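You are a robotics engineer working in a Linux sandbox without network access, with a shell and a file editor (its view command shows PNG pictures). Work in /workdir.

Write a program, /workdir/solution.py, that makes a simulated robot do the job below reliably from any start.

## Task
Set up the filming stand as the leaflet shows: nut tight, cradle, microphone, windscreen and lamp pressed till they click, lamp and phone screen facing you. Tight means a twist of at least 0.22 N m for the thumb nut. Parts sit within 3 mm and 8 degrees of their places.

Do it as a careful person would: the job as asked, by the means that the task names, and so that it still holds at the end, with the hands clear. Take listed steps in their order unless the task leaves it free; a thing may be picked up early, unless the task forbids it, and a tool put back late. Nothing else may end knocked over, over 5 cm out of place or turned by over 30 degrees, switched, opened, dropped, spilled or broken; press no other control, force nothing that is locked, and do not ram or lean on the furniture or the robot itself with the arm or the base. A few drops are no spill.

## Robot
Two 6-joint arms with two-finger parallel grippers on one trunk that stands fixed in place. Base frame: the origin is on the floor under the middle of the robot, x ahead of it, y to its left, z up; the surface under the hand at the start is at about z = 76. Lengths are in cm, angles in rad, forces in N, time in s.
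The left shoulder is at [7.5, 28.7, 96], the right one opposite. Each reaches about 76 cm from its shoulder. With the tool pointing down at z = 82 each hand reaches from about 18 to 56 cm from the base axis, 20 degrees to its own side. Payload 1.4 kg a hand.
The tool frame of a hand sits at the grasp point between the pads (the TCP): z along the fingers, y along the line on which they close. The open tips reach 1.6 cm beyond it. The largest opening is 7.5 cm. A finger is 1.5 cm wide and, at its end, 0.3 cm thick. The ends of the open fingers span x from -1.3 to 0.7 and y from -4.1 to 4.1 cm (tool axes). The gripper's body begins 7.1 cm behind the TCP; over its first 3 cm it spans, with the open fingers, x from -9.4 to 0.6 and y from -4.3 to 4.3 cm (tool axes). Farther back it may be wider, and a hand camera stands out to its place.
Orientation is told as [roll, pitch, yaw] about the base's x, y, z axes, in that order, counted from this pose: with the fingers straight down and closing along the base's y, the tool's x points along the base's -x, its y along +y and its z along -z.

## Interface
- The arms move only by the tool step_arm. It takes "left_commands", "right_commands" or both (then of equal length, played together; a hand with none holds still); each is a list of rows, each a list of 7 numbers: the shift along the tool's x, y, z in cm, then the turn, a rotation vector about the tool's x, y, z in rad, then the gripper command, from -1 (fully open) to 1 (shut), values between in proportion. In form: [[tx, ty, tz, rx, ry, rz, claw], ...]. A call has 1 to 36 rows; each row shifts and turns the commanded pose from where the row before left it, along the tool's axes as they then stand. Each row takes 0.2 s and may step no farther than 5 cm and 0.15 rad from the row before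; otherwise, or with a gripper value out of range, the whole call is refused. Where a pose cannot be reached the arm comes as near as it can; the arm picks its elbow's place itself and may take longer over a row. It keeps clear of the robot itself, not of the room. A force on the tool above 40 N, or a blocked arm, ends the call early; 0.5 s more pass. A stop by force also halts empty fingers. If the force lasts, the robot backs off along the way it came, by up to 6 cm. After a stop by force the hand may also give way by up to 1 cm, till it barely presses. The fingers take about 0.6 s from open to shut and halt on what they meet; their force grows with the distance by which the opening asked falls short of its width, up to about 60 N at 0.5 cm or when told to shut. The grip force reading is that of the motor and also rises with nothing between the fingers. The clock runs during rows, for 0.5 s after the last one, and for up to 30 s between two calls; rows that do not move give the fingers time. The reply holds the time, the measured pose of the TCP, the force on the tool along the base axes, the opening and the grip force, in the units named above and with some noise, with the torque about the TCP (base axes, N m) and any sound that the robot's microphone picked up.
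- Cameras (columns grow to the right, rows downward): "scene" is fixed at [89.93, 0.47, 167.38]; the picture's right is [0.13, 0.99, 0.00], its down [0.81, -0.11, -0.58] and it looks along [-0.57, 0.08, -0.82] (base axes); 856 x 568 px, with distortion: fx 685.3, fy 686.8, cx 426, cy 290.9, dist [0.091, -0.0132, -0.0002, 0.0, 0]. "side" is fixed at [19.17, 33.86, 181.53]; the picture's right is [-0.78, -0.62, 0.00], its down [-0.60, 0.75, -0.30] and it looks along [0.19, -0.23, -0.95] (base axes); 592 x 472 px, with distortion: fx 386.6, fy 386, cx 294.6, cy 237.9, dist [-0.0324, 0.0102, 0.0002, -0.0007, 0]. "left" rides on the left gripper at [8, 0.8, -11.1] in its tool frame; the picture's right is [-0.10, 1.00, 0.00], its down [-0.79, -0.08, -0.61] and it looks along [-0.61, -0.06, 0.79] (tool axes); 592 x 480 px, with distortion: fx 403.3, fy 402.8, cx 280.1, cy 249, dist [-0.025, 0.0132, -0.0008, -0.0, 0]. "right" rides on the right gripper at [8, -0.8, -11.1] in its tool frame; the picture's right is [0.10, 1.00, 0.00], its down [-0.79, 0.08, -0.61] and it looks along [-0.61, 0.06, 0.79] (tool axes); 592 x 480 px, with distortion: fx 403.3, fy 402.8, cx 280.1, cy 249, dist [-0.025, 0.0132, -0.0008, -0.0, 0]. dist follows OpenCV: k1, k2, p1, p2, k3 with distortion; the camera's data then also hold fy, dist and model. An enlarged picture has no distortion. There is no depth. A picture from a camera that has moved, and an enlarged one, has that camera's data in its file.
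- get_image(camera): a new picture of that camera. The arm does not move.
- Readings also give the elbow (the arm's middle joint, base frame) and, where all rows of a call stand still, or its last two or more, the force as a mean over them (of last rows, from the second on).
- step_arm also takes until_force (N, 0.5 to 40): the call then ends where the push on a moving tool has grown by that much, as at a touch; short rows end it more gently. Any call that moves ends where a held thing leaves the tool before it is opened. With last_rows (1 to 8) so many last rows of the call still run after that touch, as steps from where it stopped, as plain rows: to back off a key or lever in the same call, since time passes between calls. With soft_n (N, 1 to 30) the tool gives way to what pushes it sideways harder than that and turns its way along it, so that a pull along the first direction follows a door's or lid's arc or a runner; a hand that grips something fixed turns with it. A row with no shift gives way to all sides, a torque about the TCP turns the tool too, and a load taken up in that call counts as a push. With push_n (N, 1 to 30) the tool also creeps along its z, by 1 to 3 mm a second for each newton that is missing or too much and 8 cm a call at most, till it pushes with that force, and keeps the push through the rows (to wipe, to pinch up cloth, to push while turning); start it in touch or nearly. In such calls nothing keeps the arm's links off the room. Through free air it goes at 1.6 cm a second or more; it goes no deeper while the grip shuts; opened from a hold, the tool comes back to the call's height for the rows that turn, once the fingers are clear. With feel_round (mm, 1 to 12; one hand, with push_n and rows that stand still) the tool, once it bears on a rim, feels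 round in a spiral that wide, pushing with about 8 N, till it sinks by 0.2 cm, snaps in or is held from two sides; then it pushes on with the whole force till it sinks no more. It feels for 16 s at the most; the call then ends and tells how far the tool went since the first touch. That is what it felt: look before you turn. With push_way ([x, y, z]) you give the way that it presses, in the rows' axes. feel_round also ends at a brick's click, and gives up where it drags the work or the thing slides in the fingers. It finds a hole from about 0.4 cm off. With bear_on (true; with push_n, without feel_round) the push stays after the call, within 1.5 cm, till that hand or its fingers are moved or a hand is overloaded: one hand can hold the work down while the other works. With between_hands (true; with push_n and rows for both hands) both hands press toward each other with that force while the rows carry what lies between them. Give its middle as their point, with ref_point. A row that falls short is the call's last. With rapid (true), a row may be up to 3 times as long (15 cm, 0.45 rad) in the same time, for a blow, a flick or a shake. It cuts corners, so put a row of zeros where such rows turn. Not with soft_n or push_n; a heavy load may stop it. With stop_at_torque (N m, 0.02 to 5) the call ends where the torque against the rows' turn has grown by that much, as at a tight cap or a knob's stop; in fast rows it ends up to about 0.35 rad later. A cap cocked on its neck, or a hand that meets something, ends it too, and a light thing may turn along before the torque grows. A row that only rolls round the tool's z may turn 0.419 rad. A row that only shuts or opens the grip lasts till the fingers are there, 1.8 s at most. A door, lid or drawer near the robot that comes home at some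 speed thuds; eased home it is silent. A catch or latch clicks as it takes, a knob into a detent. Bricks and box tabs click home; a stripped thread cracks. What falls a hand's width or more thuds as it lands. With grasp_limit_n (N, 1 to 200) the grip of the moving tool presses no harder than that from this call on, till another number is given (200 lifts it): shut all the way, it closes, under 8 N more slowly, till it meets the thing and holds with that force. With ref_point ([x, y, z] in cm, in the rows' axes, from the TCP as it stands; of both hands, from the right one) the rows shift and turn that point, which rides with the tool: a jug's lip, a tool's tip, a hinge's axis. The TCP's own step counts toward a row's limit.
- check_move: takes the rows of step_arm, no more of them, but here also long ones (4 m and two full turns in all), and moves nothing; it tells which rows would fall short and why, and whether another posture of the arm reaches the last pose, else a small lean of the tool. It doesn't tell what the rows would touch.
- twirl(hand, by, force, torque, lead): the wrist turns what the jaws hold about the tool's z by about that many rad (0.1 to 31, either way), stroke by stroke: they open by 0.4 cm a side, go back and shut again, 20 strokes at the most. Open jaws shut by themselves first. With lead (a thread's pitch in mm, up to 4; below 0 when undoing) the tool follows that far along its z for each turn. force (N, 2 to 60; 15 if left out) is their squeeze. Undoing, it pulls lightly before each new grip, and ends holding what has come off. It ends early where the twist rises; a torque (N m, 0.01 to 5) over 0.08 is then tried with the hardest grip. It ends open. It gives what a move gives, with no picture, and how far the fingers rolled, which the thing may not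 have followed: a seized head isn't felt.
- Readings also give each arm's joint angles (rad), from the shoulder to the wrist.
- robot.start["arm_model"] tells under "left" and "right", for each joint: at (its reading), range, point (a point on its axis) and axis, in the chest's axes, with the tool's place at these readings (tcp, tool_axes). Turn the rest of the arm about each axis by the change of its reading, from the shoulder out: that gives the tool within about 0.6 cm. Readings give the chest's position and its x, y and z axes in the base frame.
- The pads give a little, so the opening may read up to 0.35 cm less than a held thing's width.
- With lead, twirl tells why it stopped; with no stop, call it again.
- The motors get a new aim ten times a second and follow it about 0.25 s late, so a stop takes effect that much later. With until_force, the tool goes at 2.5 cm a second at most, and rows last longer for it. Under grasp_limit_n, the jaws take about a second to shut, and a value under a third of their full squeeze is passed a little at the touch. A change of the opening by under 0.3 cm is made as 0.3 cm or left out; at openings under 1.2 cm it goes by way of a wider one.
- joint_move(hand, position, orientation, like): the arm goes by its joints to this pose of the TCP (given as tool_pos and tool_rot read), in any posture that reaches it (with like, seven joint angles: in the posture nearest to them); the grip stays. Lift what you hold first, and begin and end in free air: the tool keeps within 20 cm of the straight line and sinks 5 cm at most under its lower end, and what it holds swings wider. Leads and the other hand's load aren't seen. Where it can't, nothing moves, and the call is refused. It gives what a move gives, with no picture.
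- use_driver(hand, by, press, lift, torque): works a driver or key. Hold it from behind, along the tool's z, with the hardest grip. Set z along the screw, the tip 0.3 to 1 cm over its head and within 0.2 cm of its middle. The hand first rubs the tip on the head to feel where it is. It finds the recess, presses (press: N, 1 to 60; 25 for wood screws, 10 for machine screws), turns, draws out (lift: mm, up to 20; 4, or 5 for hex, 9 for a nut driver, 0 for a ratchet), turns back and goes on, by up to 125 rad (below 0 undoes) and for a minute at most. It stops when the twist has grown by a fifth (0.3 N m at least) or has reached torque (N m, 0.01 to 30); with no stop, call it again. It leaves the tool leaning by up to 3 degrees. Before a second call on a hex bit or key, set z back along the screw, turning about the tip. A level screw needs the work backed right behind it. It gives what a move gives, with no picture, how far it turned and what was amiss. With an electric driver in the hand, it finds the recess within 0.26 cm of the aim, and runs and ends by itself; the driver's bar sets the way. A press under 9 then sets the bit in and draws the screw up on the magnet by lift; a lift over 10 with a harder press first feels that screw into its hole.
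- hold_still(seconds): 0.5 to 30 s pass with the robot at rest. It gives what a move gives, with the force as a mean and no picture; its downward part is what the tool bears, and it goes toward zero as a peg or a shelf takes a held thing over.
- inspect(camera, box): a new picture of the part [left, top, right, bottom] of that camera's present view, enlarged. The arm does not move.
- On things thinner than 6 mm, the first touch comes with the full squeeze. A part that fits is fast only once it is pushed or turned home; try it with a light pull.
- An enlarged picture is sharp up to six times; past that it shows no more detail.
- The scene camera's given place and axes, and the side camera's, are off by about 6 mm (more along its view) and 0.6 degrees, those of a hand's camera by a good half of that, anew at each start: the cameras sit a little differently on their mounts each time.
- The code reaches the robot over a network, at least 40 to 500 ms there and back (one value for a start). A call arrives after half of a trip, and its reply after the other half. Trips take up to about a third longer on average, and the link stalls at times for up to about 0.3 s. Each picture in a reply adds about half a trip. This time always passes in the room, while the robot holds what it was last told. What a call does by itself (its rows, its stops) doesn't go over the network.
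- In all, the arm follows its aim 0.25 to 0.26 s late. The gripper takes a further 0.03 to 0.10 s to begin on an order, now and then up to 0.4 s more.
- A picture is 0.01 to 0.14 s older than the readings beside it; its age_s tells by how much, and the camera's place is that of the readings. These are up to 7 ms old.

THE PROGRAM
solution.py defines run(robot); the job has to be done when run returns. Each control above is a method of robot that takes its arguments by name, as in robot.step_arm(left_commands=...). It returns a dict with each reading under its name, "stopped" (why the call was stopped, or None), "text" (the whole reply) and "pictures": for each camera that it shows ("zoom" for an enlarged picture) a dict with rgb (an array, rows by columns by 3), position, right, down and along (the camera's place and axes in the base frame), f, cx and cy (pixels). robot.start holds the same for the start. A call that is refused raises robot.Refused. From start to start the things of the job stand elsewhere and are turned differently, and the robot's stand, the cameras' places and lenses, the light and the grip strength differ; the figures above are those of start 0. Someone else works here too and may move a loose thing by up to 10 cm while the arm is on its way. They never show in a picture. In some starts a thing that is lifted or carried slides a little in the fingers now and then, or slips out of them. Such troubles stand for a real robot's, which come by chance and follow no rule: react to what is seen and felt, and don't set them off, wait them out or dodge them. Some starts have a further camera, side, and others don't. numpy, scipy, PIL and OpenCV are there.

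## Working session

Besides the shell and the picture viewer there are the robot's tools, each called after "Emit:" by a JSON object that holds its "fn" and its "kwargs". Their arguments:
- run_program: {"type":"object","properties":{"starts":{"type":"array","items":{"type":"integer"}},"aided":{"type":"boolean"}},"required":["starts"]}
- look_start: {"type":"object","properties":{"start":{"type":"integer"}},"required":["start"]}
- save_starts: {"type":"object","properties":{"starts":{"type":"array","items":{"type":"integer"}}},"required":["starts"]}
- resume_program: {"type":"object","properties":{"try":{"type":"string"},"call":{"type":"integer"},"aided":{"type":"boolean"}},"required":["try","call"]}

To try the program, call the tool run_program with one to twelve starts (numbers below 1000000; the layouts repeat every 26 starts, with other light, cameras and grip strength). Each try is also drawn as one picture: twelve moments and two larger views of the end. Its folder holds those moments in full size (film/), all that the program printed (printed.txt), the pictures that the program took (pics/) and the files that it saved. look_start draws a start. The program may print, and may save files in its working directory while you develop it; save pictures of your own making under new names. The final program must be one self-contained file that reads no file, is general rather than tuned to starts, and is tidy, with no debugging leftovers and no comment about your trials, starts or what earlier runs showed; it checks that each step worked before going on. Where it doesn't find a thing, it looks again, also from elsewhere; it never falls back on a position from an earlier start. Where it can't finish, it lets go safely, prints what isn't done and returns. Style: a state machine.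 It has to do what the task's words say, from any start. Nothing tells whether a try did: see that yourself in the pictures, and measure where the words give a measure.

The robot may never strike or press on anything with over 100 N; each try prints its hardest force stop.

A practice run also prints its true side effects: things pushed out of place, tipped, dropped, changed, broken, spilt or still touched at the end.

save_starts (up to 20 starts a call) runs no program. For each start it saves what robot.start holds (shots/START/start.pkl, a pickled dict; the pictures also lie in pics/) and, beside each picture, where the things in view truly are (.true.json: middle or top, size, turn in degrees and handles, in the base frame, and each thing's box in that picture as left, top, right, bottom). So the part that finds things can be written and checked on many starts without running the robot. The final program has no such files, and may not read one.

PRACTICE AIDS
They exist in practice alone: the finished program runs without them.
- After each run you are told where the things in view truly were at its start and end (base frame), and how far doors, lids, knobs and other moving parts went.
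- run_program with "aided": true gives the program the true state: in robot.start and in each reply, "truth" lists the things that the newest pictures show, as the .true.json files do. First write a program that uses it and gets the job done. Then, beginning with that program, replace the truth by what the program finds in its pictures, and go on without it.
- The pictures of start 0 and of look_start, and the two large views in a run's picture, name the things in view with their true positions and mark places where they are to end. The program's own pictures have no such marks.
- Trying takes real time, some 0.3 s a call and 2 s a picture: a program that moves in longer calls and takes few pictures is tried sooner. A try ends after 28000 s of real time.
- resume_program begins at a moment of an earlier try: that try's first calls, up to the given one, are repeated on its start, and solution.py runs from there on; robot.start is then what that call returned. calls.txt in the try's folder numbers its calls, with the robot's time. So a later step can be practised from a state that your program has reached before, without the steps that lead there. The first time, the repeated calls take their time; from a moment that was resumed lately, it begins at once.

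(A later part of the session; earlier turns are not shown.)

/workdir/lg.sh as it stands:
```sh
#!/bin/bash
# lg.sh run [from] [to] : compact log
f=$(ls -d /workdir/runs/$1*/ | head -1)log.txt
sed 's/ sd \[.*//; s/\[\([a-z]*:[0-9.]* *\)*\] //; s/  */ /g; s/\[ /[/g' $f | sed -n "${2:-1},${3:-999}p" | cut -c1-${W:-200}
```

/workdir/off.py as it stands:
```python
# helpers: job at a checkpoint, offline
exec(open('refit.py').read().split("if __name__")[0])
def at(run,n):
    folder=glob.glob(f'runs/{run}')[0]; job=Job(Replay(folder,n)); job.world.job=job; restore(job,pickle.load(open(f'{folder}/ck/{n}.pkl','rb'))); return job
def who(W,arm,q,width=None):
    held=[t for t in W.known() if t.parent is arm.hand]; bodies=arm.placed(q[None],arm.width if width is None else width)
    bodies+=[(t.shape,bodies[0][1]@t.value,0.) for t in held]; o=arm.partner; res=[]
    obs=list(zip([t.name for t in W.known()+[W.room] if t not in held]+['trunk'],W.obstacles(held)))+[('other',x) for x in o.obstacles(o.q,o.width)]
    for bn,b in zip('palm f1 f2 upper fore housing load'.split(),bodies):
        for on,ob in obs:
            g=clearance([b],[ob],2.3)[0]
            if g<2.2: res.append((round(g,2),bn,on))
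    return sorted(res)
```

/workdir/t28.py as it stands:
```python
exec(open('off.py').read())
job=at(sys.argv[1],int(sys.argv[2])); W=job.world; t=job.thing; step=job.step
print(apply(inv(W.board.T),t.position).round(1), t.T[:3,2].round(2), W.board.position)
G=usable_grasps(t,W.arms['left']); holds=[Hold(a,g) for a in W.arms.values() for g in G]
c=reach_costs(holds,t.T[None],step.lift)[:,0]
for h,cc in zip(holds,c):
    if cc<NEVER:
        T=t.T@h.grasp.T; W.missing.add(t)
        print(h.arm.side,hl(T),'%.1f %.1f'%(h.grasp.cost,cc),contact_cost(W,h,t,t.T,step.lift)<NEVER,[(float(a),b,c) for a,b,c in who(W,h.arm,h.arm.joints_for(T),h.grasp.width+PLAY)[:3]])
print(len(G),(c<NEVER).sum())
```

View /workdir/v/m.png

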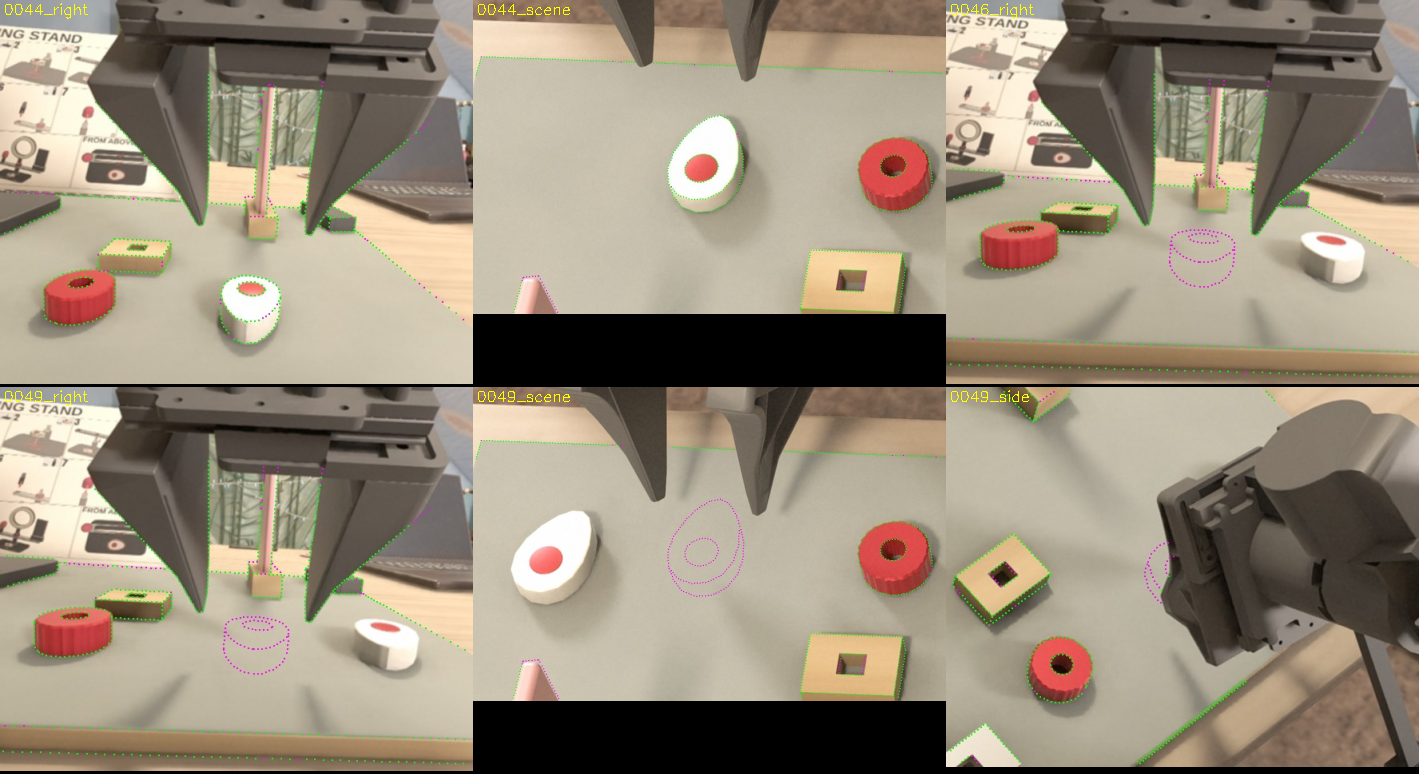

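```bash
cd /workdir; for r in 037_start69 037_start76; do n=$(grep -n " phone plan" runs/$r/log.txt | head -1 | cut -d: -f1); echo "#### $r"; W=260 ./lg.sh $r $n $((n+62)); done
```

```text
#### 037_start69
== 574 phone plan clock 1110 real 2273 cpu 219 mem 368
 route R7.2[-0.6 0. 5.3] [55. -23. 81.8] h90 l50 > [54.2 -3.9 89.3] h-2 l50 cost 3.6
== 574 phone pick clock 1110 real 2275 cpu 220 mem 368
 579 see phone 0.64 togrip [-9.3 -2.1 -53.8]mm [0.5 0.4 0.5]
 581 settle False in 2 err [-1.5 0.6 -3.1] 0.3deg margin 0.23
 582 see phone 0.83 togrip [6. -1.7 -28. ]mm [-1.8 -0.7 -1.3]
 584 settle True in 2 err [-0.3 -0.2 1.2] 0.3deg margin 0.33
 585 settle True in 1 err [-0.5 0.6 0.7] 0.4deg margin 0.45
 586 see phone 0.65 togrip [-0.9 -0. -0.1]mm [-0.8 0.2 -0.4]
 586 settle True in 0 err [0.1 0.5 0.8] 0.9deg margin 0.45
 587 grip right 0.0 40 -> 7.1 33.9
 588 push rows 3 F [0.3 -0.7 1.7] M [-0.07 -0.1 -0.04] w 7.1 off [6. -182.2 -72.7]
 591 see phone 0.83 inhand 
== 591 phone plan clock 1146 real 2323 cpu 225 mem 368
 route R7.2[-0.6 0. 5.4] [54.8 -22.7 86.7] h88 l49 > [54.4 -3.9 89.4] h-3 l49 cost 2.6
== 591 phone seat clock 1146 real 2323 cpu 225 mem 368
 >> 592 heard: thud
 >> 592 stopped in row 21 (right hand): the held thing left the tool; the commanded pose is now the measured one
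 !! SETBACK stopped in row 21 (right hand): the held thing left the tool; the commanded pose is now the measured one
== 594 phone recover clock 1155 real 2336 cpu 226 mem 368
 595 grip right 0.0 40 -> 0.0 30.1
 596 push rows 3 F [1.8 0.1 0.7] M [0.02 -0.02 0.01] w 0.0 off [46.4 -91.6 73.6]
== 596 phone plan clock 1158 real 2338 cpu 226 mem 368
== 596 phone search clock 1158 real 2338 cpu 226 mem 368
 closer phone [(0.36, [73.0, -17.0, 77.0]), (0.31, [73.0, -17.0, 77.0]), (0.3, [72.0, -17.0, 77.0]), (0.25, [50.0, 6.0, 79.0])] -> 0.75
 find pho 0.75 [72.8 -17.1 76. ] up[-1. -0. -0.]
== 606 phone plan clock 1167 real 2380 cpu 246 mem 481
 route cost 1001.0
 route cost 1001.0
 route cost 1001.0
 !! SETBACK no hold takes it to its place
== 606 phone recover clock 1167 real 2396 cpu 262 mem 481
== 606 phone plan clock 1167 real 2396 cpu 262 mem 481
== 606 phone search clock 1167 real 2396 cpu 262 mem 481
 closer phone [(0.38, [73.0, -17.0, 76.0]), (0.31, [73.0, -17.0, 76.0]), (0.29, [72.0, -17.0, 78.0]), (0.28, [73.0, -17.0, 77.0])] -> 0.80
 find pho 0.80 [72.8 -17.1 76. ] up[-1. 0. 0.]
== 617 phone plan clock 1217 real 2453 cpu 280 mem 484
 route cost 1001.0
 route cost 1001.0
 route cost 1001.0
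 !! SETBACK no hold takes it to its place
== 617 phone recover clock 1217 real 2469 cpu 295 mem 484
== 617 phone plan clock 1217 real 2469 cpu 295 mem 484
== 617 phone search clock 1217 real 2469 cpu 295 mem 484
 closer phone [(0.36, [73.0, -17.0, 76.0]), (0.32, [73.0, -17.0, 76.0]), (0.24, [73.0, -17.0, 77.0]), (0.22, [73.0, -17.0, 76.0])] -> 0.66
 find pho 0.66 [72.9 -17.2 75.8] up[-1. 0. 0.]
== 627 phone plan clock 1263 real 2522 cpu 313 mem 484
 route cost 1001.0
 route cost 1001.0
 route cost 1001.0
 !! SETBACK no hold takes it to its place
== 627 phone recover clock 1263 real 2538 cpu 328 mem 484
== 627 phone plan clock 1263 real 2538 cpu 328 mem 484
== 627 phone search clock 1263 real 2538 cpu 328 mem 484
 closer phone [(0.41, [73.0, -17.0, 76.0]), (0.3, [73.0, -17.0, 76.0]), (0.29, [72.0, -17.0, 77.0]), (0.28, [72.0, -17.0, 77.0])] -> 0.64
 find pho 0.64 [72.8 -17.1 76. ] up[-1. 0. 0.]
== 638 phone plan clock 1306 real 2602 cpu 354 mem 484
 route cost 1001.0
 route cost 1001.0
 route cost 1001.0
 !! SETBACK no hold takes it to its place
== 638 phone recover clock 1306 real 2620 cpu 371 mem 484
== 638 phone plan clock 1306 real 2620 cpu 371 mem 484
#### 037_start76
== 405 phone plan clock 937 real 1862 cpu 145 mem 372
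 route R7.2[-0.5 0. 7.8] [44.1 -33. 84.3] h91 l30 > [44. -13.9 91.9] h-1 l30 cost 3.3
== 405 phone pick clock 937 real 1864 cpu 146 mem 372
 410 see phone 0.65 togrip [-6.9 0.1 -102. ]mm [0.4 1.1 0.9]
 411 settle True in 1 err [-1.1 0.7 0. ] 0.5deg margin 0.21
 412 see phone 0.73 togrip [0.8 0.7 -58.3]mm [-0.1 0.1 0. ]
 416 settle False in 4 err [-0.5 0.5 -1.7] 0.8deg margin 0.20
 417 settle True in 1 err [0.7 1.6 -0.6] 0.2deg margin 0.29
 418 see phone 0.93 togrip [0.5 -1.4 1.2]mm [-0.3 -0.6 -0. ]
 421 settle True in 3 err [0.6 -0.4 -1. ] 0.6deg margin 0.29
 422 grip right 0.0 40 -> 7.1 35.3
 423 push rows 3 F [1.7 -0.3 -0.4] M [-0.02 0.01 0. ] w 7.1 off [-3.3 -181.1 -76.9]
 426 see phone 0.73 inhand 
== 426 phone plan clock 981 real 1927 cpu 151 mem 372
 route R7.2[-0.5 -0. 7.7] [44.5 -32.8 89. ] h92 l31 > [44. -13.9 91.8] h0 l31 cost 2.3
== 426 phone seat clock 981 real 1928 cpu 151 mem 372
 433 see phone 0.70 inhand [-0.6 0.2 0.6]mm [0.1 0.3 0.2] toseat [-1.2 1.2 56.8]mm [0.3 0.6 0.2]
 435 settle True in 2 err [-0.3 0.1 0. ] 0.4deg margin 0.86
 438 see phone 0.66 inhand [-0.8 0.2 -3.4]mm [0.1 0.4 0.1] toseat [-1.4 0.3 27.3]mm [-0.1 0.4 -0.1]
 440 settle True in 2 err [-0. 0.2 -1.6] 0.3deg margin 0.87
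 441 push rows 6 F [0.6 0.1 0. ] M [0. 0.01 -0.03] w 7.1 off [0.4 -0.9 16. ]
 442 push rows 7 F [-0.1 -0.2 -0.5] M [0. 0. 0.03] w 7.1 off [0.4 0.8 3.7]
 443 push rows 3 F [-0.9 -0.1 -0.6] M [-0.01 -0.03 0.01] w 7.1 off [0.8 -0. 1.5]
 444 push rows 20 F [1.2 0.5 -2. ] M [-0.01 -0.06 0.01] w 7.1 off [0.3 -1.5 0.5]
 445 push rows 2 F [1.2 0.1 -0.8] M [-0.01 0. -0.04] w 7.1 off [0.2 -0.8 0.3]
 446 see phone 0.83 inhand [1.8 -0.3 0. ]mm [-0.2 -0.8 -0.3] toseat [1.2 0.1 0.2]mm [-0.8 -0.3 -0.1]
== 446 phone release clock 1026 real 2035 cpu 160 mem 372
 447 push rows 3 F [0.5 0.4 -1.6] M [-0.02 -0.07 -0.01] w 7.1 off [1. -0.5 -1.2]
 450 see phone 0.66 toseat [0.7 0.3 -0.1]mm [0.1 -3.5 -0.8]
== 450 lamp plan clock 1034 real 2057 cpu 161 mem 372
 route R2.5[-0.6 -1. 18.1] [43.9 28.5 95.9] h29 l90 > [44.5 -1.5 103.9] h29 l90 cost 4.7
== 450 lamp pick clock 1034 real 2061 cpu 165 mem 372
 456 see lamp 0.51 togrip [0.1 -22.8 -63.2]mm [0. 0.3 -0.3]
 457 settle True in 1 err [-0.1 1.5 -0.1] 0.2deg margin 0.55
 458 see lamp 0.68 togrip [-4.1 0.6 -38.8]mm [0. -0.2 -0.1]
 460 settle False in 2 err [0.1 -0.2 -3.4] 0.7deg margin 0.39
 461 see lamp 0.69 togrip [0.4 3.8 -1.2]mm [-0.5 0.1 -0.4]
 462 settle True in 1 err [0.1 0. 0.9] 0.3deg margin 0.38
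 463 grip right 0.0 50 -> 2.22 46.3
 464 push rows 3 F [2.2 2.7 -1.3] M [0.12 -0.18 -0.02] w 2.22 off [-9.3 301.2 -79.2]
 467 see lamp 0.47 inhand 
== 467 lamp plan clock 1079 real 2132 cpu 175 mem 372
 route R2.5[-0.6 -0.9 18. ] [44.1 28.9 100.1] h30 l90 > [44.5 -1.4 103.8] h29 l91 cost 4.0
== 467 lamp seat clock 1079 real 2133 cpu 175 mem 372
 474 see lamp 0.51 inhand [-0.3 0.4 0.1]mm [0.4 0. 0.1] toseat [-0.7 -1.6 56.1]mm [0.5 0.1 -0.2]
 477 settle False in 3 err [-0.1 -1.2 -1.1] 0.6deg margin 0.55
 480 see lamp 0.53 inhand [-0.4 -0.6 -0.1]mm [-0.1 0.1 -0. ] toseat [0.9 -3. 24.1]mm [-0.5 -0.2 -0.4]
 481 settle True in 1 err [0. 0.1 -0.7] 0.1deg margin 0.56
 482 push rows 7 F [1. 0. 0.1] M [-0.06 0.05 0.05] w 2.18 off [-0.3 0.1 7.6]
 485 see lamp 0.54 inhand [-0.1 0. 0. ]mm [0. 0. 0.] toseat [-0.2 -0.3 7.9]mm [-0.2 -0.1 0.2]
== 485 lamp press clock 1119 real 2228 cpu 190 mem 372
 486 push rows 3 F [-1.2 -1. 7.4] M [-0.16 0.28 0.02] w 2.18 off [-0.7 -0.4 -1.7]
 487 push rows 3 F [0.9 0.7 7.2] M [-0.02 0.2 0.02] w 2.18 off [-2.5 -0.5 -2.4]
 488 push rows 3 F [-0.6 -1.5 11.1] M [-0.02 0.22 0.03] w 2.18 off [-1.5 -2.4 -5.6]
 489 push rows 3 F [0.2 0.3 12. ] M [0.08 0.08 0. ] w 2.18 off [-3.4 -0.6 -6.2]
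 >> 490 heard: snap
 490 push rows 3 F [-1.3 -0.5 12.2] M [0.24 -0.35 0.11] w 2.18 off [-3.5 -2.5 -7.9]
 491 push rows 6 F [1.9 1.2 -1.9] M [0.04 -0.06 -0.2 ] w 2.18 off [0. -0.6 0.2]
== 491 lamp release clock 1136 real 2265 cpu 190 mem 372
 492 push rows 3 F [2.1 3.1 -2.5] M [0.1 -0.21 -0.25] w 2.18 off [0.2 -0.9 -0. ]
 496 see lamp 0.64 toseat [0.2 -0.5 0. ]mm [-0.4 -0.1 0.2]
== 496 - check clock 1141 real 2279 cpu 192 mem 372
 503 see remote 0.89 v168 [left:0.73 right:0.71 scene:0.67 side:0.70]
```

View /workdir/runs/037_start69/film.png

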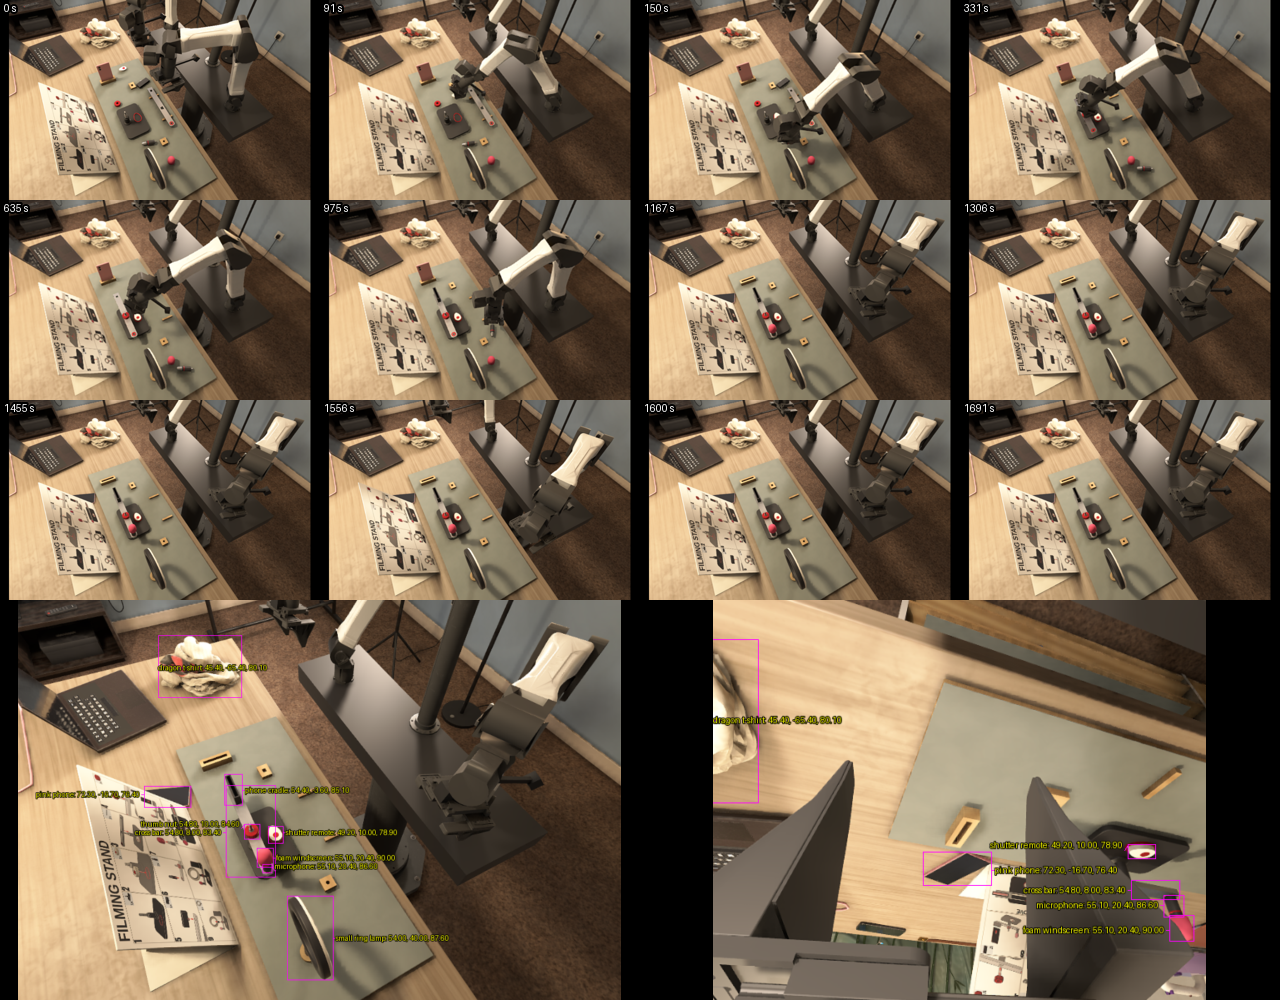

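```bash
cd /workdir; python3 t28.py 037_start69 617 | cut -c1-200; ls runs/037_start69/ov | grep -E "060[0-9]|061[0-7]"
```

```text
[ 32.3 -29.3  -0.5] [-0.94  0.35  0.01] [47.56  9.69 76.56]
right [ 70.3 -14.5  76. ] h49 l89 0.3 1.8 False [(-3.04, 'palm', 'board'), (-2.82, 'housing', 'room'), (-2.73, 'fore', 'room')]
right [ 70.5 -14.2  76. ] h-11 l89 0.3 2.8 False [(-2.76, 'housing', 'room'), (-2.55, 'palm', 'room'), (-2.04, 'f2', 'room')]
right [ 70.7 -14.2  76. ] h-31 l90 0.3 0.9 False [(-2.98, 'fore', 'board'), (-2.72, 'housing', 'room'), (-2.55, 'palm', 'room')]
right [ 70.4 -14.9  76. ] h-11 l89 0.3 0.9 False [(-2.87, 'housing', 'cradle'), (-2.78, 'housing', 'bar'), (-2.78, 'housing', 'room')]
right [ 70.8 -14.9  76. ] h49 l89 0.3 1.4 False [(-3.1, 'palm', 'board'), (-2.78, 'housing', 'room'), (-2.75, 'housing', 'board')]
right [ 70.9 -14.9  76. ] h69 l89 0.3 2.7 False [(-2.85, 'housing', 'room'), (-2.55, 'palm', 'room'), (-2.43, 'fore', 'room')]
right [ 76.5 -20.5  76. ] h49 l89 0.5 1.1 False [(-3.02, 'palm', 'board'), (-2.82, 'fore', 'room'), (-2.78, 'housing', 'room')]
right [ 72.  -18.4  76. ] h29 l89 0.2 0.9 False [(-2.82, 'housing', 'room'), (-2.79, 'palm', 'board'), (-2.55, 'palm', 'room')]
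right [ 72.1 -18.3  76. ] h9 l89 0.2 3.5 False [(-2.79, 'housing', 'room'), (-2.55, 'palm', 'room'), (-2.36, 'palm', 'board')]
right [ 72.4 -19.   76. ] h29 l89 0.2 1.7 False [(-3.45, 'housing', 'board'), (-3.15, 'palm', 'board'), (-2.75, 'housing', 'room')]
right [ 72.5 -19.   76. ] h49 l89 0.2 0.8 False [(-2.8, 'housing', 'room'), (-2.55, 'palm', 'room'), (-2.05, 'f1', 'room')]
right [ 72.6 -18.9  76. ] h69 l89 0.2 3.3 False [(-3.56, 'housing', 'board'), (-3.16, 'palm', 'board'), (-2.82, 'housing', 'room')]
right [ 69.1 -17.5  76. ] h49 l89 0.3 0.9 False [(-3.66, 'housing', 'board'), (-3.14, 'palm', 'board'), (-2.84, 'housing', 'room')]
right [ 69.2 -17.3  76. ] h29 l89 0.3 1.5 False [(-2.83, 'housing', 'room'), (-2.53, 'palm', 'room'), (-2.04, 'f2', 'room')]
right [ 69.6 -17.2  76. ] h-31 l90 0.3 1.2 False [(-3.3, 'housing', 'board'), (-2.74, 'housing', 'room'), (-2.72, 'fore', 'board')]
right [ 69.2 -17.8  76. ] h-31 l90 0.3 2.2 False [(-2.93, 'housing', 'bar'), (-2.81, 'fore', 'room'), (-2.8, 'housing', 'room')]
right [ 69.3 -17.9  76. ] h-11 l89 0.3 1.3 False [(-3.04, 'fore', 'board'), (-2.75, 'housing', 'room'), (-2.57, 'housing', 'board')]
right [ 69.7 -17.9  76. ] h49 l89 0.3 1.2 False [(-3.06, 'palm', 'board'), (-2.81, 'housing', 'room'), (-2.54, 'palm', 'room')]
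right [ 69.8 -17.9  76. ] h69 l89 0.3 2.8 False [(-3.12, 'palm', 'board'), (-2.93, 'housing', 'board'), (-2.82, 'housing', 'room')]
right [ 67.7 -15.2  76. ] h49 l89 0.5 0.7 False [(-2.85, 'housing', 'room'), (-2.55, 'palm', 'room'), (-2.41, 'palm', 'board')]
right [ 67.8 -15.1  76. ] h29 l89 0.5 2.9 False [(-2.83, 'housing', 'room'), (-2.53, 'palm', 'room'), (-2.49, 'palm', 'board')]
right [ 68.2 -14.9  76. ] h-31 l90 0.5 1.0 False [(-3.75, 'housing', 'board'), (-2.8, 'fore', 'board'), (-2.75, 'housing', 'room')]
right [ 67.8 -15.6  76. ] h-31 l90 0.5 1.6 False [(-3.44, 'housing', 'cradle'), (-3.25, 'housing', 'bar'), (-2.8, 'housing', 'room')]
right [ 67.9 -15.7  76. ] h-11 l89 0.5 1.0 False [(-3.52, 'housing', 'board'), (-2.75, 'housing', 'room'), (-2.69, 'fore', 'board')]
right [ 68.3 -15.7  76. ] h49 l89 0.5 2.3 False [(-3.11, 'palm', 'board'), (-2.8, 'housing', 'room'), (-2.54, 'palm', 'room')]
right [ 68.4 -15.6  76. ] h69 l89 0.5 2.5 False [(-2.81, 'housing', 'room'), (-2.54, 'palm', 'room'), (-2.34, 'palm', 'board')]
right [ 72.2 -16.9  76.1] h-21 l59 2.0 0.8 False [(-2.53, 'palm', 'room'), (-2.04, 'f1', 'room'), (-0.93, 'palm', 'board')]
right [ 69.7 -15.9  76.2] h-21 l59 2.3 0.6 False [(-2.55, 'palm', 'room'), (-2.17, 'f1', 'room'), (-0.91, 'palm', 'board')]
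right [ 69.7 -15.9  75.9] h-21 l79 2.3 0.5 False [(-2.54, 'palm', 'room'), (-1.98, 'f1', 'room'), (-1.61, 'palm', 'cradle')]
right [ 67.4 -15.1  76.2] h-21 l59 2.5 0.5 False [(-2.54, 'palm', 'room'), (-1.64, 'f1', 'room'), (-0.91, 'palm', 'board')]
right [ 67.4 -15.1  75.9] h-21 l79 2.5 0.5 False [(-2.53, 'palm', 'room'), (-1.49, 'f1', 'room'), (-1.49, 'housing', 'cradle')]
330 31
0604_left.jpg
0604_right.jpg
0604_scene.jpg
0604_side.jpg
0606_right.jpg
0606_side.jpg
0615_left.jpg
0615_right.jpg
0615_scene.jpg
0615_side.jpg
0617_left.jpg
0617_side.jpg
```

```bash
cd /workdir; cat src/parts.py; cat src/search.py
```

```text
# ---------------------------------------------------------------- the kit (z is up from each part's base)

POST, RING = np.array([2.8, 0, 0]), np.array([-2.8, 0, 1.43])  # on the foot
UPRIGHT = turn(-Y, 90)  # stands a slab on its edge, its face toward -x
EGG = np.array([[1.65 * math.sin(a) * (1 - 0.22 * math.cos(a)), -2.5 * math.cos(a)] for a in np.arange(16) * math.pi / 8])


def wedge(near, far, depth):
    return np.array([[depth, far], [-depth, near], [-depth, -near], [depth, -far]]) / 2


def board_shape():
    shape = Shape(1.0).loft(box((-17, 17), (-43, 43), (-0.9, 0)), METAL)
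    for y in (7, -9):
        shape.loft(prism(rectangle(5.95, 0.95), [(0, 0), (0, 0.93), (0.1, 1.03)]), WOOD, pose([-12, y, 0]), base=METAL)
    for T, outline, hole in ((pose([-4, -22, 0]), rectangle(3.2, 4.4), rectangle(1.13, 1.13)),
                             (pose([-4, 18, 0]), rectangle(3.2, 3.2), circle(0.47))):
        shape.loft(prism(outline, [(0, 0), (0, 1.21)]), WOOD, T, base=METAL).mark(hole, 1.21, DARK, METAL, T)
    shape.loft(prism(rectangle(9.2, 2.8), [(0, 0), (0, 2.2)]), WOOD, pose([7.5, -32, 0]), base=METAL)
    shape.solid(box((-0.5, 0.5), (-0.5, 0.5), (1.18, 3.4)), pose([7, 30, 0]))
    return shape.loft(lathe([(2.17, 0), (2.17, 1.18)]), WOOD, pose([7, 30, 0]), base=METAL)


def foot_shape():
    T = pose(POST)
    shape = Shape().loft(prism(rectangle(12, 19, 1.82), rounded(0, 1.43, 0.16)), DARK)
    shape.loft(lathe([(1.99, 1.43), (1.99, 1.82), (1.29, 2.23)]), DARK, T, base=DARK)
    shape.loft(lathe([(1.29, 2.23), (1.29, 5.97), (1.19, 6.07)]), DARK, T, base=DARK)
    shape.loft(prism(wedge(1.88, 1.15, 1.42), [(0, 6.07), (0, 6.76), (0.1, 7.03)]), METAL, T, base=DARK)
    shape.loft(lathe([(0.59, 7.03), (0.59, 9.0)]), METAL, T, base=METAL)
    shape.loft(prism(rectangle(0.545, 1.0), [(0, 9.2), (0, 11.25), (0.08, 11.4)]), METAL, T, base=METAL)
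    rim = prism(EGG, [(-0.37, 0), (-0.37, 0.4), (-0.05, 0.4), (-0.05, 0), (0.3, 0)])
    for k in range(len(EGG)):
        shape.solid(rim[:4, [k - 1, k]].swapaxes(0, 1), pose(RING))
    return shape.loft(rim, [RED, RED, RED, DARK], pose(RING), solid=False, base=DARK)


def remote_shape():
    return Shape().loft(prism(EGG, [(0, 0), (0, 1.17)]), LIGHT).mark(circle(0.8) + [0, 0.71], 1.24, RED, LIGHT)


def bar_shape():
    outline = np.array([[1.5, -15.9], [1.5, 11.3], [0.8, 11.9], [-0.8, 11.9], [-1.5, 11.3], [-1.5, -15.9]])
    shape = Shape().loft(prism(outline, [(0, 0), (0, 1)]), METAL)
    for z, T, key in ((1, pose(), wedge(2.01, 1.26, 1.48)), (0, turn(Y, 180), wedge(1.26, 2.01, 1.48))):
        for hole in (key, rectangle(1.15, 1.15) + [0, -13.47], circle(0.435) + [0, 10.5]):
            shape.mark(hole, z, DARK, METAL, T)
    return shape.mark(circle(1.06) + [0, 10.5], 1.02, RED, METAL).mark(circle(0.55) + [0, 10.5], 1.02, METAL, RED)


def nut_shape():
    return Shape().loft(lathe([(1.61, 0), (1.73, 0.12), (1.73, 1.4), (1.61, 1.52)]), RED).mark(circle(0.62), 1.52, DARK, METAL)


def cradle_shape():
    shape = Shape().loft(prism(rectangle(1.59, 7.9), [(0, 0), (0, 3.16)]), DARK).mark(rectangle(0.92, 7.28), 3.16, DARK, METAL)
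    return shape.loft(prism(rectangle(1.11, 1.11), [(0.07, -0.91), (0, -0.66), (0, 0)]), METAL)


def microphone_shape():
    body = lathe([(0.95, 0), (1.03, 0.08), (1.03, 3.02), (1.03, 3.33), (1.03, 3.94), (0.95, 4.02)])
    shape = Shape().loft(body, [DARK, DARK, RED, DARK, DARK]).loft(lathe([(0.29, -0.9), (0.36, -0.71), (0.36, 0)]), METAL)
    return shape.loft(lathe([(0.8, 4.02), (0.8, 5.78), (0.52, 6.22)]), METAL, base=DARK)


def windscreen_shape(squash=np.zeros(3)):
    """The foam, shrunk along a way by that vector's length."""
    rings = lathe([(1.5, 0), (1.7, 0.3), (1.7, 2.19), (1.55, 3.1), (1.09, 3.77), (0.05, 4.0)])
    return Shape().loft(rings - ((rings - 2 * Z) @ unit(squash))[..., None] * squash, RED)


def phone_shape():
    T, rings = pose(7.35 * Z) @ UPRIGHT, prism(rectangle(14.52, 7.0), [(0.08, -0.38), (-0.06, -0.26), (0, 0.38), (0.1, 0.38)])
    shape = Shape().loft(rings, [METAL, METAL, DARK], T)
    for up in (4.45, 5.95):
        shape.mark(circle(0.58) + [up, 2.2], 0.4, DARK, METAL, T @ turn(X, 180))
    return shape


def lamp_shape():
    T = pose(11.35 * Z) @ UPRIGHT
    outer = [(7.72, -0.96), (7.92, -0.88), (8.0, -0.68), (8.0, 0.39), (8.0, 0.65), (7.88, 0.94), (7.59, 1.06)]
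    rings = lathe([(5.89, -0.96), *outer, *[(13.61 - r, z) for r, z in outer[::-1]]], 64)
    shape = Shape(0.8).loft(rings, [DARK] * 4 + [LIGHT] * 7 + [DARK] * 3, T, solid=False, creases=False)
    for k in range(0, 64, 4):
        shape.solid(rings[[1, 3, 5, 7, 8, 10, 12, 14]][:, [k, (k + 4) % 64]].swapaxes(0, 1), T)
    return shape.loft(lathe([(1.18, 0), (1.18, 3.2)]), DARK)


# ---------------------------------------------------------------- finding loose and fallen parts

LOOSE = dict(  # points of a part that show a tone
    windscreen=[(RED, lathe([(1.1, 0.8), (1.1, 2.0), (0.7, 3.2)], 6).reshape(-1, 3))],
    nut=[(RED, at_height(circle(1.2, 12), 1.2))],
    remote=[(RED, at_height(circle(0.3, 4) + [0, 0.71], 1.2)), (LIGHT, at_height(inset(EGG, 0.4), 1.1))],
    cradle=[(DARK, np.mgrid[0:1, -3.4:3.5:1.7, 0.5:2.8:1.1].reshape(3, -1).T)],
    microphone=[(tone, lathe([(radius, z) for z in heights], 6).reshape(-1, 3))
                for tone, radius, heights in ((DARK, 0.5, (0.4, 1.1)), (RED, 0.5, (3.05, 3.3)), (DARK, 0.5, (1.8, 2.4)))])
FALLS = dict(  # the ways in which a part that fell may come to lie, but for turning it over
    remote=[pose()], bar=[pose(), LYING], nut=[pose(), LYING], windscreen=[pose(), LYING], microphone=[LYING],
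    cradle=[LYING, turn(Y, 180), turn(X, 90)], phone=[LYING], lamp=[LYING])


def mean_seen(values, unseen=0.0):
    """The mean over views (first axis) and points (last axis), drawn toward a value where little is seen."""
    weight = 0.4 * np.shape(values)[-1]
    return (np.nansum(values, (0, -1)) + unseen * weight) / (np.isfinite(values).sum((0, -1)) + weight)


class Remainder:
    """What a view shows besides the things that are known."""

    def __init__(self, world, view):
        self.view, self.board, foot = view, world.board, world.things['foot']
        free = view.free_of(world.solids(), (world.board, world.room, foot))
        self.logs = np.where(free[..., None], np.log(np.maximum(view.rgb, 0) + 14), np.nan)
        self.change = self.logs - world.first_views.get(view.camera.name, np.nan)
        if view.camera.name in world.first_views:
            self.change = 1 - 0.3 / (0.3 + length(self.change - np.nanmedian(self.change, (0, 1)))[..., None])
        cells = np.mgrid[-16:16.1:2, -42:42.1:2, 0:1].reshape(3, -1).T
        self.bare = np.where(view.free_of([foot])[..., None], self.logs, np.nan)
        self.backdrop = self.sample(self.bare, cells)
        seen = np.isfinite(self.backdrop[:, 0])
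        if seen.sum() >= 12:
            self.backdrop = np.median(self.backdrop[seen][cKDTree(cells[seen]).query(cells, min(45, seen.sum()))[1]], 1)
        for plate in (world.board, foot):
            u, v = Outline(view, plate, (), 2.0).place().uv.round().astype(int).T
            free[v, u] = 0
        self.free = cv2.erode(free, np.ones((5, 5), np.uint8))

    def sample(self, image, points):
        """An image's values at points in the board's frame."""
        uv = self.view.project(apply(self.board.T, points))[0].round().astype(int)
        inside = ((uv >= 0) & (uv < self.view.size)).all(-1, keepdims=True)
        u, v = np.moveaxis(uv * inside, -1, 0)
        return np.where(inside, image[v, u], np.nan)

    def shade(self, points, tone):
        """How far points show a tone against the bare board."""
        cell = np.clip((points[..., :2] + [17, 43]) // 2, 0, [16, 42]).astype(int) @ [43, 1]
        r, g, b = np.moveaxis(self.sample(self.bare, points) - self.backdrop[cell], -1, 0)
        return np.clip({RED: (r - g - 0.15) / 0.25, DARK: (-g - 0.15) / 0.45 - np.maximum(r - g - 0.2, 0) / 0.2,
                        LIGHT: np.minimum((b - 0.04) / 0.14, (b - r + 0.04) / 0.06)}[tone], 0, 1)

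    def edges(self):
        """For each slack and direction, how well the pixels show an edge that no known thing accounts for."""
        view, edges = copy.copy(self.view), {}
        view.maps, view.slopes = {}, [(angle, size * self.free) for angle, size in self.view.slopes]
        for slack in SLACKS:
            maps = np.array([view.response(0, direction)[slack] for direction in range(8)]) / np.float32(255)
            hidden = 1 - cv2.resize(np.float32(self.free), maps.shape[:0:-1], interpolation=cv2.INTER_AREA)
            edges[slack] = np.maximum(maps - 0.5 * maps.min(0), 0.15 * hidden)
        return edges

    def contours(self, shape, poses, slack):
        """How well those edges bear out a shape's contour at each of these poses."""
        points, tangents, normals = shape.samples
        eyes = apply(inv(poses), self.view.camera.position)
        left, right = (eyes @ normals[:, k].T > (normals[:, k] * points).sum(1) for k in (0, 1))
        n, k = np.nonzero(left != right)
        uv, ahead = (self.view.project(apply(poses[n], p[k, None])[:, 0])[0] for p in (points, points + 0.1 * tangents))
        direction = np.round(-np.arctan2(*(ahead - uv).T) * 8 / math.pi).astype(int) % 8
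        maps, (u, v) = self.edges[slack], ((uv + 0.5) / (slack // 2)).astype(int).T
        inside = (u >= 0) & (v >= 0) & (u < maps.shape[2]) & (v < maps.shape[1])
        shown = np.where(inside, maps[direction, v * inside, u * inside], 0.15)
        return np.bincount(n, shown, len(poses)) / (np.bincount(n, None, len(poses)) + 2)


class Search:
    """One search with all cameras. A trail is the poses that a lost part last had, first to last."""

    def __init__(self, world, things, trail=(), hints=()):
        self.world, self.trail, self.hints = world, np.array(trail), [(0.4, T) for T in (*trail, *hints)]
        world.missing.update(things)
        self.things, self.views = things, world.look(world.lenses)

    def on_board(self, T, points):
        return apply(inv(self.world.board.T) @ T, points)

    def spots(self, thing):
        """Scored poses of a part that lies on the free board as it was laid out, by its tones and what is round it."""
        def mean(points, tone):
            return mean_seen([remainder.shade(points, tone) for remainder in self.remainders])

        rest, marks, places = RESTS[thing.name], LOOSE[thing.name], np.mgrid[-18:18.1:0.6, -43.8:44:0.6, 0:1].reshape(3, -1).T
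        taken = np.vstack([self.on_board(other.T, other.shape.cloud) for other in self.world.known()])
        places = places[cKDTree(taken[(taken[:, 2] > 0.3) & (taken[:, 2] < 3.5), :2]).query(places[:, :2])[0] > 1.6]
        rings = at_height(circle(0.4, 4), 1.1), at_height(circle(3.5, 8), 0.3)
        inner, outer = (mean(places[:, None] + ring, marks[0][0]) for ring in rings)
        poses = (pose(places[np.argsort(0.6 * outer - inner)[:500], None]) @ headings(thing, rest) @ rest).reshape(-1, 4, 4)
        body = apply(rest, thing.shape.cloud)[:, :2]
        rim = body[np.argmax(body @ circle(1, 16).T, 0)] + circle(1.3, 16)
        scores = np.mean([mean(apply(poses, points), tone) for tone, points in marks], 0)
        scores -= 0.6 * mean(apply(poses @ inv(rest), at_height(rim, 0.3)), marks[-1][0])
        middles, chosen = apply(poses, thing.shape.cloud.mean(0)), []
        while len(chosen) < 6 and scores.max() > (0.55 * chosen[0][0] if chosen else 0.1):
            best = scores.argmax()
            chosen.append((scores[best], self.world.board.T @ poses[best]))
            scores[(length(middles - middles[best]) < 2.5) & (angle_between(poses, poses[best]) < 100)] = 0
        return chosen

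    def likelihood(self, thing, poses):
        """How well poses of a lost part agree with its trail, the table and what has changed in the fixed views."""
        if not len(self.trail):
            return 1.0
        core = np.vstack([c.mean(0) + share * (c - c.mean(0)) for c in thing.shape.corners for share in (0.3, 0.8)])
        core, middles = self.on_board(poses, core[::len(core) // 30 | 1]), self.on_board(poses, thing.shape.middle)
        changed = mean_seen([remainder.sample(remainder.change, core)[..., 0] for remainder in self.remainders], 0.35)
        off = cKDTree(np.linspace(*self.on_board(self.trail, thing.shape.middle)[[0, -1], :2])).query(middles[..., :2])[0]
        heights = core[..., 2] + BOARD * (np.abs(core[..., :2]) > [16.5, 42.5]).any(-1)
        borne = (middles[..., 0] > -18.5) & (heights.min(-1) > -0.3)
        return np.minimum(0.45 + 1.5 * changed, 1) * (0.5 + 0.5 * borne) * np.maximum(1 - (off / 50) ** 2, 0.7)

    def tumbles(self, thing, count=12000):
        """Scored poses in which a part may have come to lie, from a random search that narrows step by step."""
        rng, shape, heights = self.world.rng, thing.shape, np.full((240, 160), -BOARD, np.float32)
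        cell = lambda points: np.clip((points[..., :2] + [30, 60]) * 2, 0, [159, 239]).astype(np.int32)
        lows = [self.on_board(other.T, corners) for other in self.world.known() for corners in other.shape.corners]
        for corners in sorted((c for c in lows if c[:, 2].max() < 2.5), key=lambda c: c[:, 2].max()):
            cv2.fillConvexPoly(heights, cv2.convexHull(cell(corners)), float(corners[:, 2].max()))
        middles = rng.choice(np.linspace(*apply(self.trail, shape.middle)[[0, -1]]), count)
        middles += rng.normal(0, rng.choice([3, 6, 10, 20], (count, 1)), (count, 3))
        turns = (turn(Z, rng.uniform(0, 360, count)) @ rng.choice(FALLS[thing.name], count))[:, :3, :3]
        turns = rot(rng.normal(0, rng.choice([0, 0.3], (count, 1)) * (1 - Z))) @ turns
        levers = np.maximum(np.hypot(np.roll(shape.half, 1), np.roll(shape.half, 2)), 2.5)
        for slack in (24, 14, 14, 8, 8, 4):
            poses = pose(middles, turns) @ pose(-shape.middle)
            cloud = self.on_board(poses, shape.cloud[::len(shape.cloud) // 80 | 1])
            poses = raised(poses, (heights.T[tuple(np.moveaxis(cell(cloud), -1, 0))] - cloud[..., 2]).max(1))
            scores = np.mean([remainder.contours(shape, poses, slack) for remainder in self.remainders], 0)
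            middles, left, kept = apply(poses, shape.middle), scores * self.likelihood(thing, poses), []
            forms = (turns * np.log(shape.half) @ turns.swapaxes(1, 2)).reshape(-1, 9)
            while len(kept) < 3 * slack and left.max() > 0:
                kept.append(left.argmax())
                apart = length(middles - middles[kept[-1]])
                left *= np.where(apart < 4, 0.97, 1) * ((apart > 2) | (length(forms - forms[kept[-1]]) > 0.55))
            parents = np.repeat(kept, 3000 // len(kept))
            steps = rng.normal(0, rng.uniform(0, slack / 10, len(parents)) * np.r_[0, np.diff(parents) == 0], (6, len(parents))).T
            middles, turns = middles[parents] + steps[:, :3], turns[parents] @ rot(steps[:, 3:] / levers)
        return list(zip(scores[kept], poses[kept]))

    def ranked(self, thing, views, guesses, *doubts):
        """Scored poses of a missing part after each is fitted to the views, the best first."""
        world, results = self.world, [(0.0, thing.T)]
        for score, T in guesses:
            world.rest(thing, T, *doubts)
            fit = world.fit(views, [thing], 1)
            again = any(length(D[:3, 3] - thing.position) < 1.5 and angle_between(D, thing.T) < 25 for D in world.distrusted[thing])
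            results.append((fit.share(thing) * min(1.0, 0.4 + score) * self.likelihood(thing, thing.T) * (1 - 0.2 * again), thing.T))
            fit.drop()
        world.missing.add(thing)
        return sorted(results, key=lambda result: -result[0])

    def first_look(self, thing):
        self.remainders = [Remainder(self.world, view) for view in self.views]
        guesses = (self.spots(thing) if thing.name in LOOSE else []) + (self.tumbles(thing) if len(self.trail) else [])
        return self.ranked(thing, self.views, self.hints + guesses)

    def look_closer(self, thing, results):
        """Tries the likeliest poses of a part again, also turned, leaning and overturned, on enlarged views of their places."""
        world, middle, found = self.world, pose(thing.shape.middle), [(0.0, thing.T)]
        while results and results[0][0] > 0.1 and len(found) < 4 and max(score for score, _ in found) < min(0.7, 2.2 * results[0][0]):
            points = apply(np.array([T for _, T in results]), thing.shape.cloud.mean(0))
            point, here = points[0], length(points - points[0]) < 4
            poses = [T for (_, T), near in zip(results[1:], here[1:]) if near][:7]
            poses += list(pose(point) @ headings(thing, results[0][1])[::2] @ pose(-point) @ results[0][1])
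            results = [result for result, near in zip(results, here) if not near]
            cameras = [name for name, lens in world.lenses.items() if lens.shows(point[None] + Z, world.solids())[0]]
            views = world.look(cameras, point, length(thing.shape.half) + 3)
            flat = self.ranked(thing, views, [(1, T) for T in poses], 1.2, 14.0, 4.0)
            leans = pose(point) @ turn(at_height(circle(1, 6), 0), 22) @ pose(-point) if flat[0][0] < 0.65 else ()
            score, T = self.ranked(thing, views, [(1, lean @ T) for _, T in flat[:3] for lean in leans], 0.5, 8.0, 6.0)[0]
            alike = (T if score > flat[0][0] + 0.06 else flat[0][1]) @ middle @ thing.shape.look_alikes() @ inv(middle)
            found += [max(self.ranked(thing, views, [(1, T) for T in alike], 0.5, 4.0, 6.0),
                          key=lambda result: result[0] - sum(angle_between(T, result[1]) for T in self.trail) / 6000)]
        return max(found, key=lambda result: result[0])

    def run(self):
        """Finds the parts, the plainest first, so that none is taken for another."""
        world, found = self.world, {thing: self.first_look(thing) for thing in self.things}
        for thing in sorted(self.things, key=lambda thing: -found[thing][0][0]):
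            score, T = found[thing][0]
            if any(score < 0.55 or length(T[:3, 3] - other.position) < 5 for other in self.things if other not in world.missing):
                found[thing] = self.first_look(thing)
            if found[thing][0][0] < 0.55 or len(self.trail):
                found[thing] = [self.look_closer(thing, found[thing])]
            (score, T), world.votes[thing] = found[thing][0], 0.0
            if score > 0.4:
                world.rest(thing, T, 0.3, 4.0, 1.0)
        for view in self.views[len(HANDS):]:
            world.first_views.setdefault(view.camera.name, Remainder(world, view).logs)
        return found
```

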